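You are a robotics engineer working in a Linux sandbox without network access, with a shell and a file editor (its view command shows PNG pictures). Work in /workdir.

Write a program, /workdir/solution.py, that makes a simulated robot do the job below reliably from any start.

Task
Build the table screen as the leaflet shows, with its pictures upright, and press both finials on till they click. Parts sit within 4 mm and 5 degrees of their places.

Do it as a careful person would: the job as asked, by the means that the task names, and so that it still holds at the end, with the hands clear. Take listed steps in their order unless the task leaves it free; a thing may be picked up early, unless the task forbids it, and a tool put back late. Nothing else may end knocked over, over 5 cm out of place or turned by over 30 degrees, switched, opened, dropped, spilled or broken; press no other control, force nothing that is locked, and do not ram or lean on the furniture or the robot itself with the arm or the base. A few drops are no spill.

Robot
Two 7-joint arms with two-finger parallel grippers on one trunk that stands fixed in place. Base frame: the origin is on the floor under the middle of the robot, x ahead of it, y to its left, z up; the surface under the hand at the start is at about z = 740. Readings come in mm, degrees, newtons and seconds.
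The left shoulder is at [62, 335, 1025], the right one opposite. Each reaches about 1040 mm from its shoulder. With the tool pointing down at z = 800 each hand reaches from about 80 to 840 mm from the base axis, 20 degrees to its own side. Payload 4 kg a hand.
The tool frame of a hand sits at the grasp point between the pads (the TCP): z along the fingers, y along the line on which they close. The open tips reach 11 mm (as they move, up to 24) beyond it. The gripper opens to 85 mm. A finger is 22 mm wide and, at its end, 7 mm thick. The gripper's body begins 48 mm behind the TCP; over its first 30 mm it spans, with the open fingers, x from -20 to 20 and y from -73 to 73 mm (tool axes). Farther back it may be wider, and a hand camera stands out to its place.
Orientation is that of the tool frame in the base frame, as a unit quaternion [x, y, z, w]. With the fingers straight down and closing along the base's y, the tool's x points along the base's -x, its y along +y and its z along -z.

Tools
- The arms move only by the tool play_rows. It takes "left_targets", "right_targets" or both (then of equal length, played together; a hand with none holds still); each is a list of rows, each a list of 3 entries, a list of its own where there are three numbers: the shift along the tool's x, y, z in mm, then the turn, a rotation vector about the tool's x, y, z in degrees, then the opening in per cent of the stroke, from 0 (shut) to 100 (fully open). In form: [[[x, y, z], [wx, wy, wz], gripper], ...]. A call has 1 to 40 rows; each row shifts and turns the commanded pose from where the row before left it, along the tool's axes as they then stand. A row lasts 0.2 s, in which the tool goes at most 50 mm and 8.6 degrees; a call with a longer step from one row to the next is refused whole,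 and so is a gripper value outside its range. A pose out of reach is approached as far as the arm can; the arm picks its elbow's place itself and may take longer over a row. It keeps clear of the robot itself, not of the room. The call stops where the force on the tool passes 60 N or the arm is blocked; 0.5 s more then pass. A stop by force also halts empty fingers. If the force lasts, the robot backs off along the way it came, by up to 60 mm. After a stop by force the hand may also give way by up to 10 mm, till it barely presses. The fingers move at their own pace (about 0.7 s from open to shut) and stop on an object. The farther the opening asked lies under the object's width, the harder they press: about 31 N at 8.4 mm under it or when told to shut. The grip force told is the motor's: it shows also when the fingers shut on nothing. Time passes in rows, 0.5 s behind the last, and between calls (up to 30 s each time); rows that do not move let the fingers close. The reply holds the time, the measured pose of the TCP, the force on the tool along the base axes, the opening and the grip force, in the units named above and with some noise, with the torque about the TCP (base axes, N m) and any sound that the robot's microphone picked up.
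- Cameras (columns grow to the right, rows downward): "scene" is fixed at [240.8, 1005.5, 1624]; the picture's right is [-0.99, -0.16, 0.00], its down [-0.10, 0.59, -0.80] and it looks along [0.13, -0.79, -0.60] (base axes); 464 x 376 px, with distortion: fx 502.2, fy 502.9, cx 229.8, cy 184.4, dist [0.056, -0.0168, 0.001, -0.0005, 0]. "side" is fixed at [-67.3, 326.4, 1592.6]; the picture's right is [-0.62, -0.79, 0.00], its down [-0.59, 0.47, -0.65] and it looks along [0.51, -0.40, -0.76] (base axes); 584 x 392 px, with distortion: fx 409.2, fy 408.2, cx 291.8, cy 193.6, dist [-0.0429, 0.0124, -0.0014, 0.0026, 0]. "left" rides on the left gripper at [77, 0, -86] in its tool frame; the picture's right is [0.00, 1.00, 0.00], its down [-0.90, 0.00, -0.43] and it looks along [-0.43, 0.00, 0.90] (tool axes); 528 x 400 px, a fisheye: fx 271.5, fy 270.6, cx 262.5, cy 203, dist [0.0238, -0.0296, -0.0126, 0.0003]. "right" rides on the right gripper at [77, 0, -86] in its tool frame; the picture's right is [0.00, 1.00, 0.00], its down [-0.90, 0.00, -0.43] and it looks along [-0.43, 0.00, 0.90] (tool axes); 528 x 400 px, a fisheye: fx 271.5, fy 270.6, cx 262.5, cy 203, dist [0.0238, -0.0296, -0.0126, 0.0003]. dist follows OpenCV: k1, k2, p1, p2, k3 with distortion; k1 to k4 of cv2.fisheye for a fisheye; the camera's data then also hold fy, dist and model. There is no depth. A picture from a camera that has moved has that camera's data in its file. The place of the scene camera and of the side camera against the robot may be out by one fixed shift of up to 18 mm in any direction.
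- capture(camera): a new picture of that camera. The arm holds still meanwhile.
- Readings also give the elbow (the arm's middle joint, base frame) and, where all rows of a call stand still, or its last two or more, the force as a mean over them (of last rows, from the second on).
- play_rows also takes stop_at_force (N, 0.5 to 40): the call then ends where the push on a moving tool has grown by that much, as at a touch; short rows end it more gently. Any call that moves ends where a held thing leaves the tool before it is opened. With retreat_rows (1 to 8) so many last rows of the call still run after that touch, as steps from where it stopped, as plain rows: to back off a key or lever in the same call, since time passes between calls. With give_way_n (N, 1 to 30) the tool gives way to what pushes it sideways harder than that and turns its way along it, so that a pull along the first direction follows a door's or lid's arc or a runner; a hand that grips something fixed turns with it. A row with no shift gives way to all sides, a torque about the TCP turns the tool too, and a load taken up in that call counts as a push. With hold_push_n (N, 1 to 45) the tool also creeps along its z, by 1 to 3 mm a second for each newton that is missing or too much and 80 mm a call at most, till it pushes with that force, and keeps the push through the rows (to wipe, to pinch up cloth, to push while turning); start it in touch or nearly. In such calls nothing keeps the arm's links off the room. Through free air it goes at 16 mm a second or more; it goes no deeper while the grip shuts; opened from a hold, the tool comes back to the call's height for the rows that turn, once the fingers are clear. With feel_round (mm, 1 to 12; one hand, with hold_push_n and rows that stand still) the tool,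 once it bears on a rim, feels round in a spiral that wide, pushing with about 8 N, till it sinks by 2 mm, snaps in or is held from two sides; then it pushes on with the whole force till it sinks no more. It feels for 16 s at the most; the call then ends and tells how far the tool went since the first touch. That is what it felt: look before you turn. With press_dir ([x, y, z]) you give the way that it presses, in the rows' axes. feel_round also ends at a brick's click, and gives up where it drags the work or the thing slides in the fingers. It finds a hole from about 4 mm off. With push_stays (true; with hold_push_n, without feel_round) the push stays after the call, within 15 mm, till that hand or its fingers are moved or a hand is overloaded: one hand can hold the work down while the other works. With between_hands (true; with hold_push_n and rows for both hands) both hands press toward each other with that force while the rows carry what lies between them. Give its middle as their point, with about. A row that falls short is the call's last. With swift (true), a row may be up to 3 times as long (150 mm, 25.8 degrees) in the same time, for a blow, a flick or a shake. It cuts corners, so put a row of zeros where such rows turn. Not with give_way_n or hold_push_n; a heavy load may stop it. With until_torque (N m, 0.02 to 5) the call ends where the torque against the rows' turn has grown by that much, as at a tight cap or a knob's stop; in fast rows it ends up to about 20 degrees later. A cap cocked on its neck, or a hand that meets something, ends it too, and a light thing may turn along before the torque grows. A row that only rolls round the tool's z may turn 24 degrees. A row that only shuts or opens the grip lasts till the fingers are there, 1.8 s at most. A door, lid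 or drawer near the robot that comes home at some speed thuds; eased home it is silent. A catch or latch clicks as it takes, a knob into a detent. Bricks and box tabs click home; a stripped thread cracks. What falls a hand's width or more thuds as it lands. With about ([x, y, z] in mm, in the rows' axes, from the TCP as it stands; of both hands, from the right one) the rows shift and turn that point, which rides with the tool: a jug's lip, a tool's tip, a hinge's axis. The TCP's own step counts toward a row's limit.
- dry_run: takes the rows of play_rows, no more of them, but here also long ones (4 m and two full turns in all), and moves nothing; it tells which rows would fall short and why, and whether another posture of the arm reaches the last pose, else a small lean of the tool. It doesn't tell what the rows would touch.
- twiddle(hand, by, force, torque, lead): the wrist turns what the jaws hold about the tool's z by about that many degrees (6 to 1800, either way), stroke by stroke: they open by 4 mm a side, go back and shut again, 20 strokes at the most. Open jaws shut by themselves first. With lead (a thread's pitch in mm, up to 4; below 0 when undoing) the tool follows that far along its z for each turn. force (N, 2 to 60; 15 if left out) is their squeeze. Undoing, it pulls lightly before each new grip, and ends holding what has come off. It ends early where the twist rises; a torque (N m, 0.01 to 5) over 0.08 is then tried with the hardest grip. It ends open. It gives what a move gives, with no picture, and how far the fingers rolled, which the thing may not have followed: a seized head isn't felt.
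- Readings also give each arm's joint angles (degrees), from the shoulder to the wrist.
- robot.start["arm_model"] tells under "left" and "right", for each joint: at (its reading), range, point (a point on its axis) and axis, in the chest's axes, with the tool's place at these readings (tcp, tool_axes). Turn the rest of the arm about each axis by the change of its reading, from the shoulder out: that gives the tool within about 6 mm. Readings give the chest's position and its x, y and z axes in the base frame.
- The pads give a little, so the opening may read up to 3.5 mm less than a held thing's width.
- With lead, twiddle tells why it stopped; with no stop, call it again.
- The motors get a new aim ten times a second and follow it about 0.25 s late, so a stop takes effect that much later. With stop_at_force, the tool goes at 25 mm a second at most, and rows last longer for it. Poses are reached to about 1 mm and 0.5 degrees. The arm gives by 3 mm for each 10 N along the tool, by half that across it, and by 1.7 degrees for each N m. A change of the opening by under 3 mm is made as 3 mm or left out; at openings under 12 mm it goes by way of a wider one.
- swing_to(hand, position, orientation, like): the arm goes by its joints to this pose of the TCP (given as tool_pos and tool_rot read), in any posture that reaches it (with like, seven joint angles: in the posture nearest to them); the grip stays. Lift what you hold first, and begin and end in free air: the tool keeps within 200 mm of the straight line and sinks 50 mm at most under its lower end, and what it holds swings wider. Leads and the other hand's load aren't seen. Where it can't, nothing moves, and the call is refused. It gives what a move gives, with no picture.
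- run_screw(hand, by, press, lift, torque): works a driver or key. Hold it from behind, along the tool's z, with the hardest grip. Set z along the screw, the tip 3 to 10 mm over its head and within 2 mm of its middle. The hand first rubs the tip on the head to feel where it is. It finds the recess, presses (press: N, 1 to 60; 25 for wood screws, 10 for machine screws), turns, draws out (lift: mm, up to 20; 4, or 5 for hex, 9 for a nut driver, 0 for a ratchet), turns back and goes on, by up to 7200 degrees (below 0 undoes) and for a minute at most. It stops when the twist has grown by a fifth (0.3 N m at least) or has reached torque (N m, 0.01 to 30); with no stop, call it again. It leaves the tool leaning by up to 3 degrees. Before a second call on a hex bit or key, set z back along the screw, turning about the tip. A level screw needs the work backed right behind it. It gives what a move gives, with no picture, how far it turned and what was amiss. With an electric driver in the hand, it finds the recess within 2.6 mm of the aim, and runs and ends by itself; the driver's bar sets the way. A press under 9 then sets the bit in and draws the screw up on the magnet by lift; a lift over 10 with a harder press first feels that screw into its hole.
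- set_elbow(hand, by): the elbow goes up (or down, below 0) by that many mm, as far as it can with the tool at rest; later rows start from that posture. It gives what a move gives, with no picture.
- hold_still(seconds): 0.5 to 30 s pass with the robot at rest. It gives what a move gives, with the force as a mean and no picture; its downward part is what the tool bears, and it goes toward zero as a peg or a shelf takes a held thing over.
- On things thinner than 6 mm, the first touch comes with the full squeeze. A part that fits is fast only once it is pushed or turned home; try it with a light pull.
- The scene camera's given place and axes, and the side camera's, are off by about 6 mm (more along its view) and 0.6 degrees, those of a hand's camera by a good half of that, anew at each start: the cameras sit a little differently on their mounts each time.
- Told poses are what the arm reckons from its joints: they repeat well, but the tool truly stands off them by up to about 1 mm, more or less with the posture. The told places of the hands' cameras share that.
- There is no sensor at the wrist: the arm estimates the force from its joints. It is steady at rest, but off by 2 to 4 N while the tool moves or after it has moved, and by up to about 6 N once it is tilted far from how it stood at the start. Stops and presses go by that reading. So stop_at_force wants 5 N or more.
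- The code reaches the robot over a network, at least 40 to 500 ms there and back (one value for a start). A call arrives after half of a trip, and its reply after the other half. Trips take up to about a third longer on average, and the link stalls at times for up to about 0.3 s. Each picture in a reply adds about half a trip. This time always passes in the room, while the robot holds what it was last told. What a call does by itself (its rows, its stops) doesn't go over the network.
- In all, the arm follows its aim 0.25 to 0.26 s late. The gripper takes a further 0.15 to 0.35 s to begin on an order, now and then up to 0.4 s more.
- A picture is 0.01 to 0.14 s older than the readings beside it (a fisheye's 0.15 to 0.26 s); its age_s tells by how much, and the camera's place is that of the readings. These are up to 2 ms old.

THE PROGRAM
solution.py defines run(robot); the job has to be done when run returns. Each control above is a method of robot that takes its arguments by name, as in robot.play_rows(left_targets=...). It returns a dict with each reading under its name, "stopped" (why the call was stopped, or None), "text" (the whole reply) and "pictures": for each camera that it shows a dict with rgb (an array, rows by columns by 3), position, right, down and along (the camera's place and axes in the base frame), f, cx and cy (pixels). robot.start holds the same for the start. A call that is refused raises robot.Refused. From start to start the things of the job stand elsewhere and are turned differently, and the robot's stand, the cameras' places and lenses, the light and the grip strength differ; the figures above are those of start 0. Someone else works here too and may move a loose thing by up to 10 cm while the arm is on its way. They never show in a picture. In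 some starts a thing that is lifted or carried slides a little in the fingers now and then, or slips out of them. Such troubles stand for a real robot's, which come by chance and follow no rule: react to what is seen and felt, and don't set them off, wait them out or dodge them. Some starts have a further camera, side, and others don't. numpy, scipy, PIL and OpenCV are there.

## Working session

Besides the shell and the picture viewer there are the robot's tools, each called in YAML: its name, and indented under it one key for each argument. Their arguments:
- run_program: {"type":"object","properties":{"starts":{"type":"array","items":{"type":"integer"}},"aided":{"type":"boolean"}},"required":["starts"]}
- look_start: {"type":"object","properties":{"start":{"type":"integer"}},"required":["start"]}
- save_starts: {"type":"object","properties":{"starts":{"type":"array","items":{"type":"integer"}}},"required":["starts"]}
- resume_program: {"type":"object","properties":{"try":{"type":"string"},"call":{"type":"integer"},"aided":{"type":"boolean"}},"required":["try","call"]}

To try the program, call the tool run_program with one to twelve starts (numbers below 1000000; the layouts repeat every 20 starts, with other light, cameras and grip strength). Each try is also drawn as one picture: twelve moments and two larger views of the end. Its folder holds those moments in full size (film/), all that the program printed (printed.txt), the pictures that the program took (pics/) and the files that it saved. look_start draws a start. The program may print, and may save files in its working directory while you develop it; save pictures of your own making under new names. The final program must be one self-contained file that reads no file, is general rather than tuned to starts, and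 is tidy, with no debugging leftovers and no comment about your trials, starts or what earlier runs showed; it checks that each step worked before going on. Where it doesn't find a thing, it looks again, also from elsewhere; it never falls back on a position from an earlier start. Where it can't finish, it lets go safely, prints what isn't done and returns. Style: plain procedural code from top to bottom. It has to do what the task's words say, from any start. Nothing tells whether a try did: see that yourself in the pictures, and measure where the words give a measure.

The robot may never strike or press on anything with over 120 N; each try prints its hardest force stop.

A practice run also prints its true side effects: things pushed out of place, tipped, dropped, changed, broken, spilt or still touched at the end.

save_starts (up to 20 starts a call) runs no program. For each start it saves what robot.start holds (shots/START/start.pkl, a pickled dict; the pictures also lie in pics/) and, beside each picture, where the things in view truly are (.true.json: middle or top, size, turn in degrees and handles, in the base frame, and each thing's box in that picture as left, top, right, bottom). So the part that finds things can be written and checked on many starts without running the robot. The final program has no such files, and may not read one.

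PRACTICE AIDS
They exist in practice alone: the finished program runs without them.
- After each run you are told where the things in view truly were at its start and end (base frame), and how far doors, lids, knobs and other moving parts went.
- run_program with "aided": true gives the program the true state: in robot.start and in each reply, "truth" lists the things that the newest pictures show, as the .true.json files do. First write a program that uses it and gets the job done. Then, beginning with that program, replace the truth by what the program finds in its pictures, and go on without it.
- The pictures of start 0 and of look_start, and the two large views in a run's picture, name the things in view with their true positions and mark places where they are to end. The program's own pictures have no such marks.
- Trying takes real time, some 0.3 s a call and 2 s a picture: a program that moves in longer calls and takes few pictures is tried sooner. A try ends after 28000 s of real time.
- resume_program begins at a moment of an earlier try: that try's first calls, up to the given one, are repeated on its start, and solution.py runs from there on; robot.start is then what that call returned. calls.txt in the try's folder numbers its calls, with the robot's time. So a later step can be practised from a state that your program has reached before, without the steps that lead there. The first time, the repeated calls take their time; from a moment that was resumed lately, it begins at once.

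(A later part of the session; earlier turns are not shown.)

View /workdir/runs/011_start3/film.png

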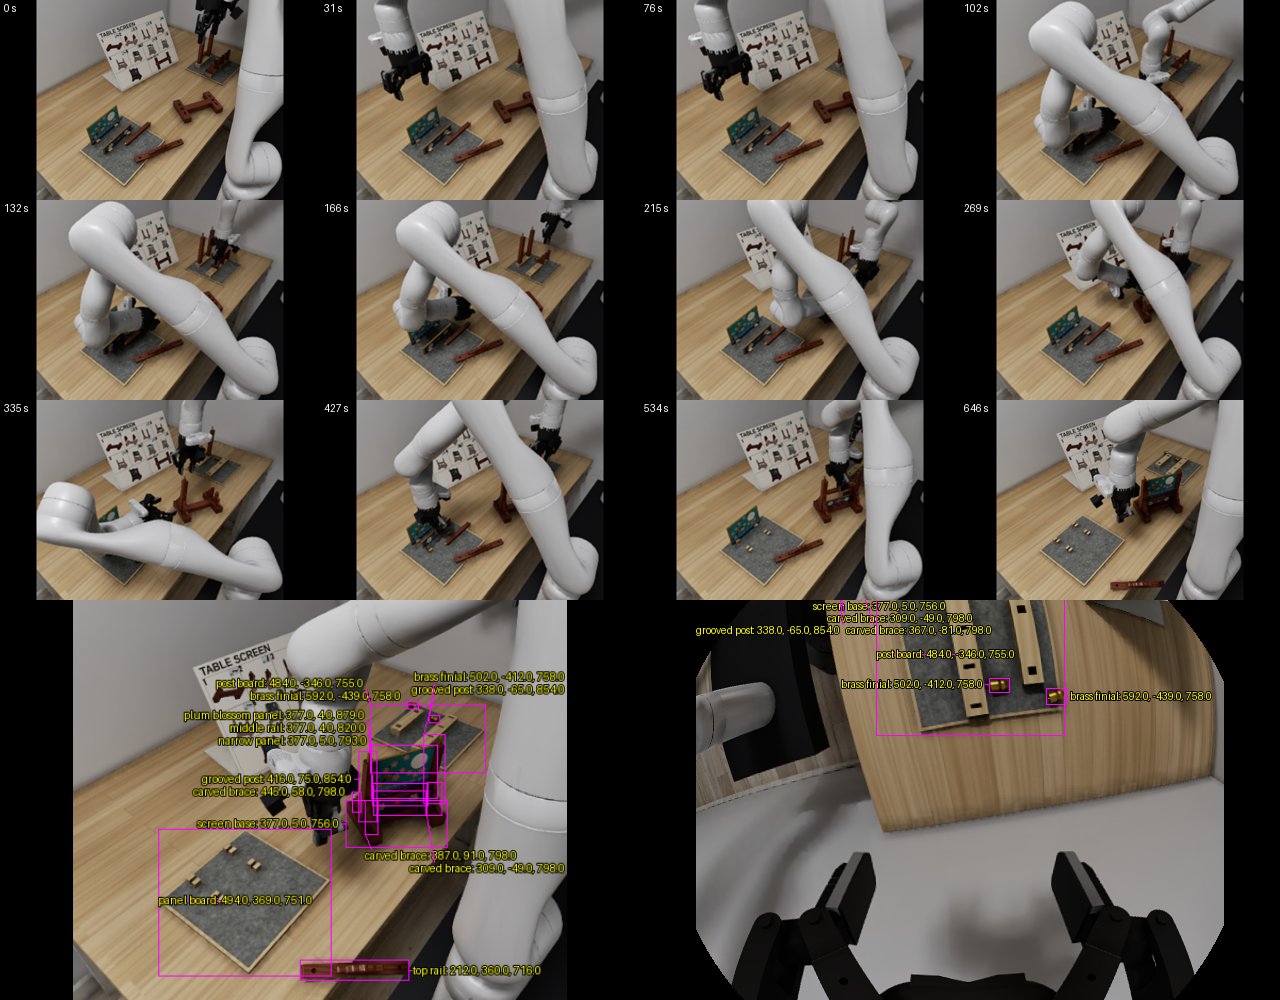

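```bash
cd /workdir; python3 - <<'E'
import pickle,numpy as np
L=pickle.load(open('/workdir/runs/011_start8/log.pkl','rb'))
for i in (64,67): print(L[i][1])
E
cat > /tmp/d4.py <<'E'
import sys; sys.path.insert(0,'/workdir/tools')
from mock import *
from scipy.spatial import ConvexHull
from plan import COL
ims=[]
for s in range(20):
    m=module(); st,S=scene_of(m,s); m.set_up_arms(st)
    m.scene[:]=[m.thing('table',m.shift(z=740)),m.thing('mast',m.shift(z=740)),m.thing('wall',m.shift(0,-620,740))]+[m.thing(*x) for x in S if x[0] in('base','leaflet','post board','panel board','finial')]
    B=m.the_base()['pose']
    for k,seat in m.SEATS[:-2]: m.scene.append(dict(m.thing(k,B@seat),seat=seat))
    out=[]
    for it in m.of_kind('finial'):
        take=[(h,g) for h in m.HANDS for g in m.grasps('finial') if m.room_to_take(h,it,g)]
        ok=[sorted({h[0] for h,g in take if next(m.ways_to_seat(h,it,seat,g),None)}) for _,seat in m.SEATS[-2:]]
        out.append((sorted({(h[0],g['width']) for h,g in take}),ok))
    print(s,out,flush=True)
    P=m.of_kind('post board')[0]['pose']; im=Image.new('RGB',(360,360),'white'); d=ImageDraw.Draw(im)
    for it in m.of_kind('post board')+m.of_kind('finial'):
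        for so in it['shape']['solids']:
            p=180-m.carry(m.inverse(P)@it['pose'],so['corners'])[:,[1,0]]; p=p[ConvexHull(p).vertices]; d.polygon([tuple(x) for x in p],fill=COL[so['stuff']],outline='black')
    d.text((3,3),str(s),fill='red'); ims.append(im)
pack(ims,width=1820)
E
python3 /tmp/d4.py
```

```text
{'hand': 'right', 'position': [531.9504281388639, 233.05268786103892, 978.6740134636037], 'like': [23.556365508315054, 42.466991261514764, -38.150000000000006, 94.22481712943912, -61.96934991954732, -13.773539651087972, 71.11365077881509], 'orientation': [0.8229813532538665, 0.3332757491269407, 0.38161963790713294, -0.25689573605636157]}
{'hand': 'right', 'position': [306.37998759448294, 110.00591942291254, 861.5856423845329], 'like': [24.952649029982865, 61.174144221202056, -75.0, 88.51285396053333, -119.96273910333437, -77.63436932963889, -0.14622035792098131], 'orientation': [0.7992723452907392, -0.6009689826051269, 0.0, 0.0]}
0 [([('l', 18), ('r', 18)], [['l', 'r'], ['r']]), ([], [[], []])]
1 [([('l', 18), ('r', 18)], [['l'], ['l', 'r']]), ([('l', 18), ('r', 18)], [[], ['r']])]
2 [([('r', 18)], [['r'], ['r']]), ([('l', 18), ('r', 18)], [['l', 'r'], ['l', 'r']])]
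3 [([('r', 18)], [['r'], ['r']]), ([('r', 18)], [['r'], ['r']])]
4 [([], [[], []]), ([('l', 18), ('r', 18)], [['l', 'r'], ['l', 'r']])]
5 [([('r', 18)], [['r'], ['r']]), ([('r', 18)], [['r'], ['r']])]
6 [([], [[], []]), ([], [[], []])]
7 [([('l', 18), ('r', 18)], [['r'], ['r']]), ([('l', 18), ('r', 18)], [['r'], ['r']])]
8 [([('l', 18), ('r', 18)], [['l', 'r'], ['l', 'r']]), ([('l', 18), ('r', 18)], [['l', 'r'], ['l', 'r']])]
9 [([('r', 18)], [['r'], []]), ([], [[], []]), ([], [[], []]), ([('r', 18)], [['r'], []]), ([('l', 18), ('r', 18)], [['l', 'r'], []]), ([('l', 18), ('r', 18)], [['l', 'r'], []]), ([], [[], []])]
10 [([('r', 18)], [['r'], ['r']]), ([('r', 18)], [['r'], ['r']])]
11 [([('l', 18), ('r', 18)], [['l', 'r'], ['l', 'r']]), ([], [[], []])]
12 [([('l', 18), ('r', 18)], [['l', 'r'], ['l', 'r']]), ([], [[], []])]
13 [([], [[], []]), ([('l', 18), ('r', 18)], [['l', 'r'], ['l', 'r']])]
14 [([], [[], []]), ([('r', 18)], [['r'], ['r']])]
15 [([], [[], []]), ([('l', 18), ('r', 18)], [['l', 'r'], ['l', 'r']])]
16 [([], [[], []]), ([('r', 18)], [['r'], ['r']])]
17 [([('l', 18), ('r', 18)], [['l', 'r'], ['l', 'r']]), ([('r', 18)], [['r'], ['r']])]
18 [([('l', 18), ('r', 18)], [['r'], ['r']]), ([], [[], []])]
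19 [([('r', 18)], [['r'], ['r']]), ([('l', 18), ('r', 18)], [['r'], ['l', 'r']])]
```

View /workdir/v/a.png

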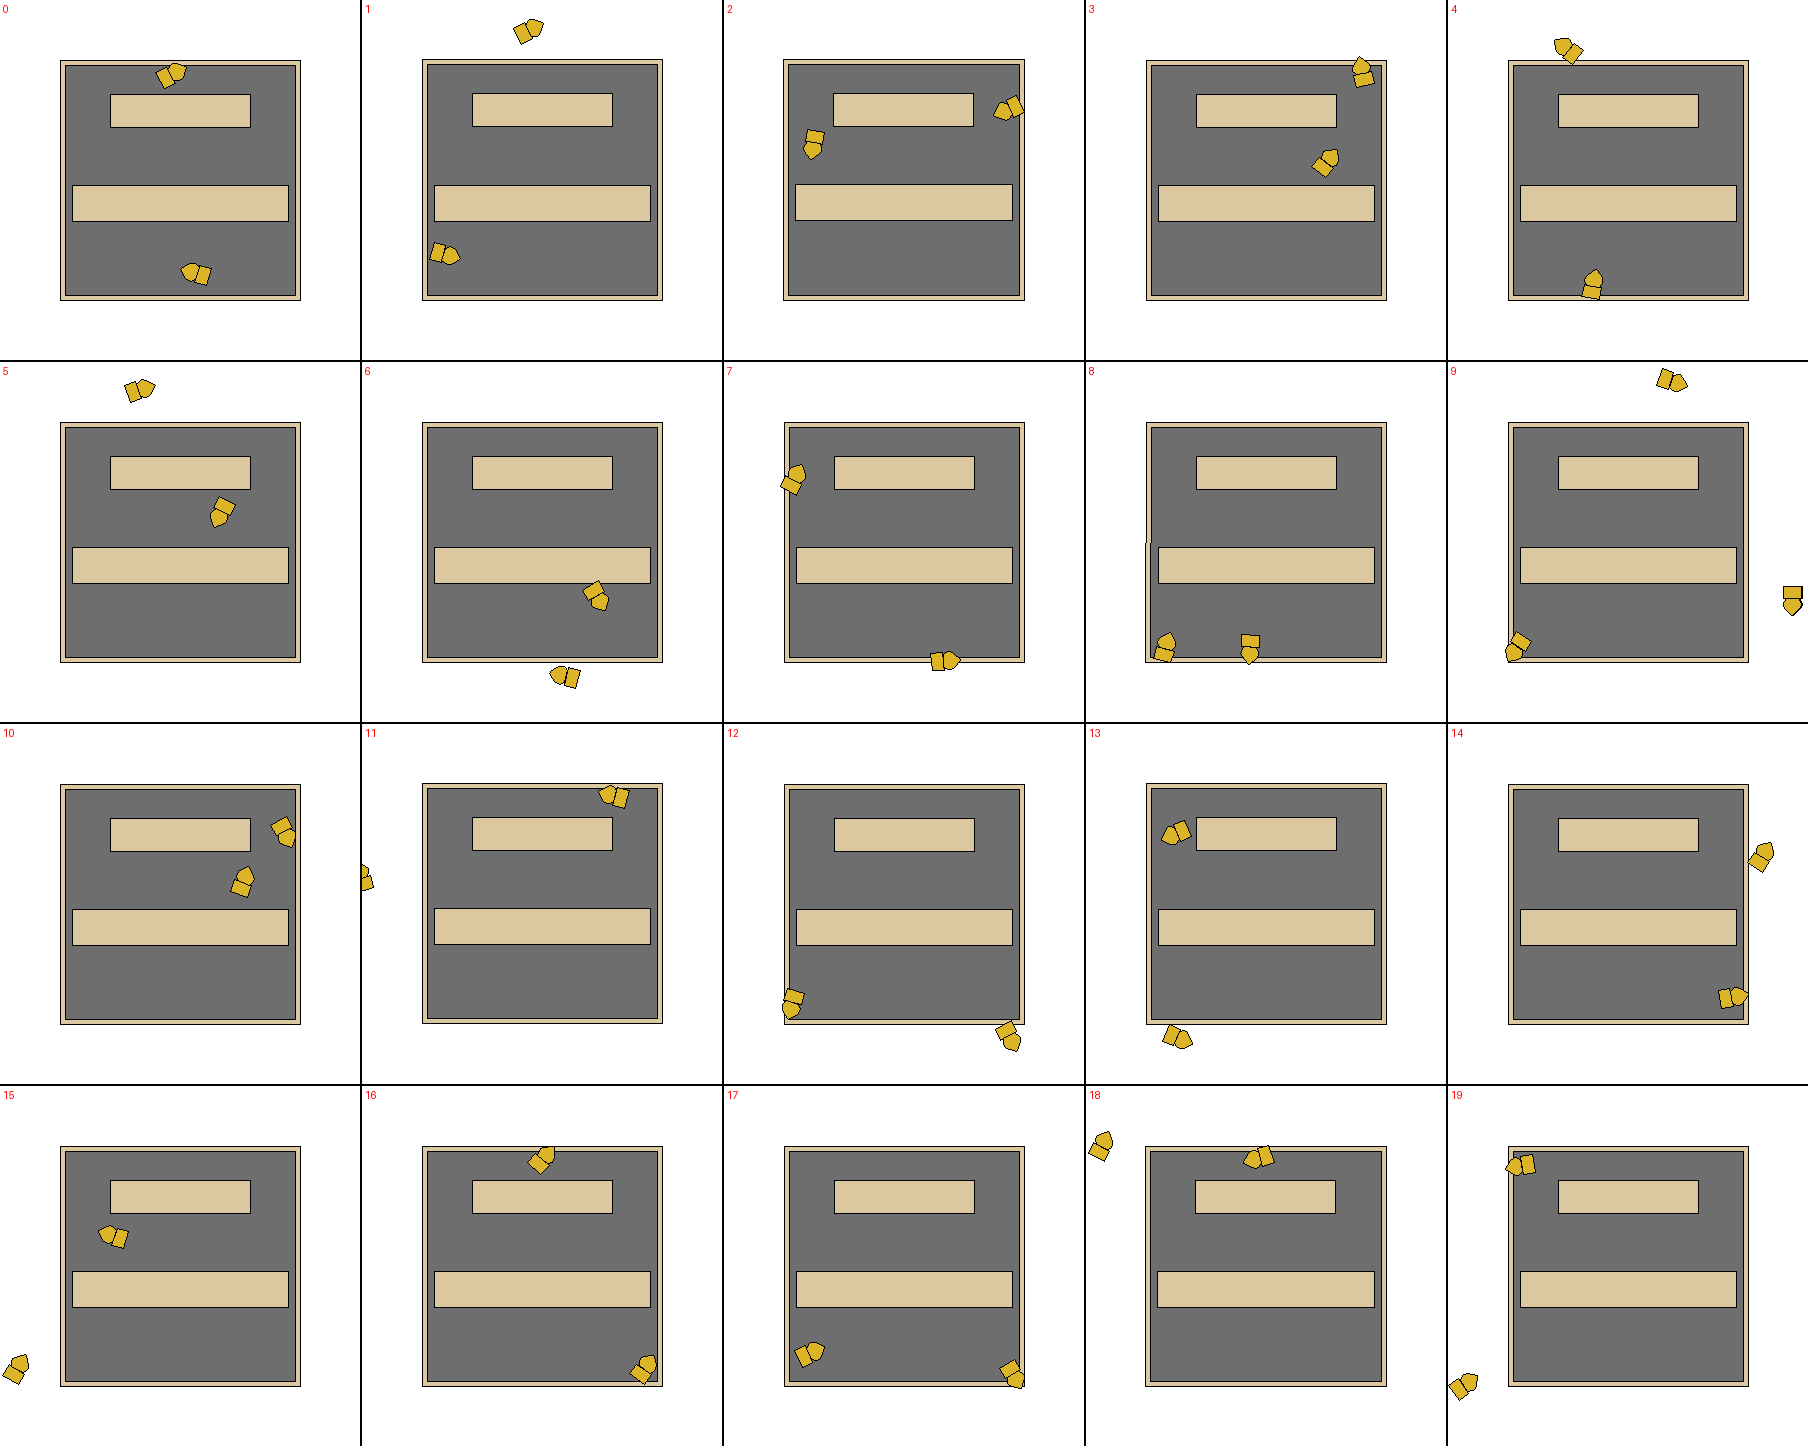

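```bash
cd /workdir; ls shots | tr '\n' ' '; python3 - <<'E'
import sys; sys.path.insert(0,'/workdir/tools')
from dbg import *
for s in range(20):
    L=pickle.load(open(rundir(s)+'/log.pkl','rb')); T={}
    for e in L:
        if isinstance(e[2],dict):
            for t in e[2].get('truth',[]): T[t['name']]=t
    print(s,[(n[:6],T[n]['tilt'],round((T[n]['yaw']-T['panel board']['yaw'])%360),T[n]['centre'][2]) for n in('narrow panel','plum blossom panel','middle rail','top rail')])
E
cat > /tmp/d5.py <<'E'
import sys; sys.path.insert(0,'/workdir/tools')
from t4 import *
ims=[]
for s in range(20):
    if s in(8,17): continue
    V,T=setup(s); it=of_kind('plum panel')[0]; n=of_kind('narrow panel')[0]
    def area(v):
        p=project(v,carry(it['pose'],np.array([[-76,0,0],[76,0,0],[76,0,104],[-76,0,104.]]))); return cv2.contourArea(p.astype(np.float32))*in_picture(v,p).all()
    v=max(V,key=area); parts=[]
    for q,h in((it,104),(n,40)):
        x,z=np.meshgrid(np.arange(-76,76,.6),np.arange(h,0,-.6)); P=carry(q['pose'],np.dstack([x,0*x,z])); parts.append(sample(v['rgb'],project(v,P)))
    im=Image.fromarray(np.clip(np.vstack(parts)*1.3,0,255).astype(np.uint8)); ImageDraw.Draw(im).text((2,2),str(s),fill='red'); ims.append(im)
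pack(ims,width=1560)
E
python3 /tmp/d5.py
```

```text
0 1 10 11 12 13 14 15 16 17 18 19 2 3 4 5 6 7 8 9 0 [('narrow', 0, 0, 769.0), ('plum b', 0, 0, 801.0), ('middle', 0, 0, 756.0), ('top ra', 0, 160, 767.0)]
1 [('narrow', 0, 0, 769.0), ('plum b', 0, 0, 801.0), ('middle', 0, 0, 756.0), ('top ra', 0, 11, 767.0)]
2 [('narrow', 0, 0, 769.0), ('plum b', 0, 0, 801.0), ('middle', 0, 159, 756.0), ('top ra', 0, 0, 767.0)]
3 [('narrow', 0, 329, 793.0), ('plum b', 0, 149, 879.0), ('middle', 0, 149, 820.0), ('top ra', 23, 139, 752.0)]
4 [('narrow', 0, 0, 769.0), ('plum b', 0, 0, 801.0), ('middle', 0, 4, 756.0), ('top ra', 0, 0, 767.0)]
5 [('narrow', 0, 0, 769.0), ('plum b', 0, 0, 801.0), ('middle', 0, 157, 756.0), ('top ra', 19, 98, 765.0)]
6 [('narrow', 0, 0, 769.0), ('plum b', 0, 0, 801.0), ('middle', 0, 345, 756.0), ('top ra', 0, 331, 767.0)]
7 [('narrow', 0, 0, 769.0), ('plum b', 0, 0, 801.0), ('middle', 0, 0, 756.0), ('top ra', 0, 356, 767.0)]
8 [('narrow', 0, 0, 769.0), ('plum b', 0, 0, 801.0), ('middle', 0, 180, 756.0), ('top ra', 0, 11, 767.0)]
9 [('narrow', 0, 23, 793.0), ('plum b', 0, 23, 879.0), ('middle', 0, 23, 820.0), ('top ra', 0, 23, 951.0)]
10 [('narrow', 0, 0, 769.0), ('plum b', 0, 0, 801.0), ('middle', 0, 207, 756.0), ('top ra', 0, 0, 767.0)]
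11 [('narrow', 0, 0, 769.0), ('plum b', 0, 0, 801.0), ('middle', 0, 0, 756.0), ('top ra', 0, 0, 767.0)]
12 [('narrow', 0, 0, 769.0), ('plum b', 0, 0, 801.0), ('middle', 0, 0, 756.0), ('top ra', 90, 188, 751.0)]
13 [('narrow', 0, 0, 769.0), ('plum b', 0, 0, 801.0), ('middle', 0, 272, 756.0), ('top ra', 10, 346, 764.0)]
14 [('narrow', 0, 0, 769.0), ('plum b', 0, 0, 801.0), ('middle', 0, 225, 756.0), ('top ra', 16, 280, 765.0)]
15 [('narrow', 0, 0, 769.0), ('plum b', 0, 0, 801.0), ('middle', 0, 1, 756.0), ('top ra', 0, 355, 767.0)]
16 [('narrow', 0, 0, 769.0), ('plum b', 0, 0, 801.0), ('middle', 0, 0, 756.0), ('top ra', 0, 9, 767.0)]
17 [('narrow', 0, 0, 769.0), ('plum b', 0, 0, 801.0), ('middle', 0, 184, 756.0), ('top ra', 104, 357, 749.0)]
18 [('narrow', 0, 0, 769.0), ('plum b', 0, 0, 801.0), ('middle', 0, 0, 756.0), ('top ra', 0, 151, 767.0)]
19 [('narrow', 0, 0, 769.0), ('plum b', 0, 0, 801.0), ('middle', 18, 254, 755.0), ('top ra', 0, 0, 767.0)]
```

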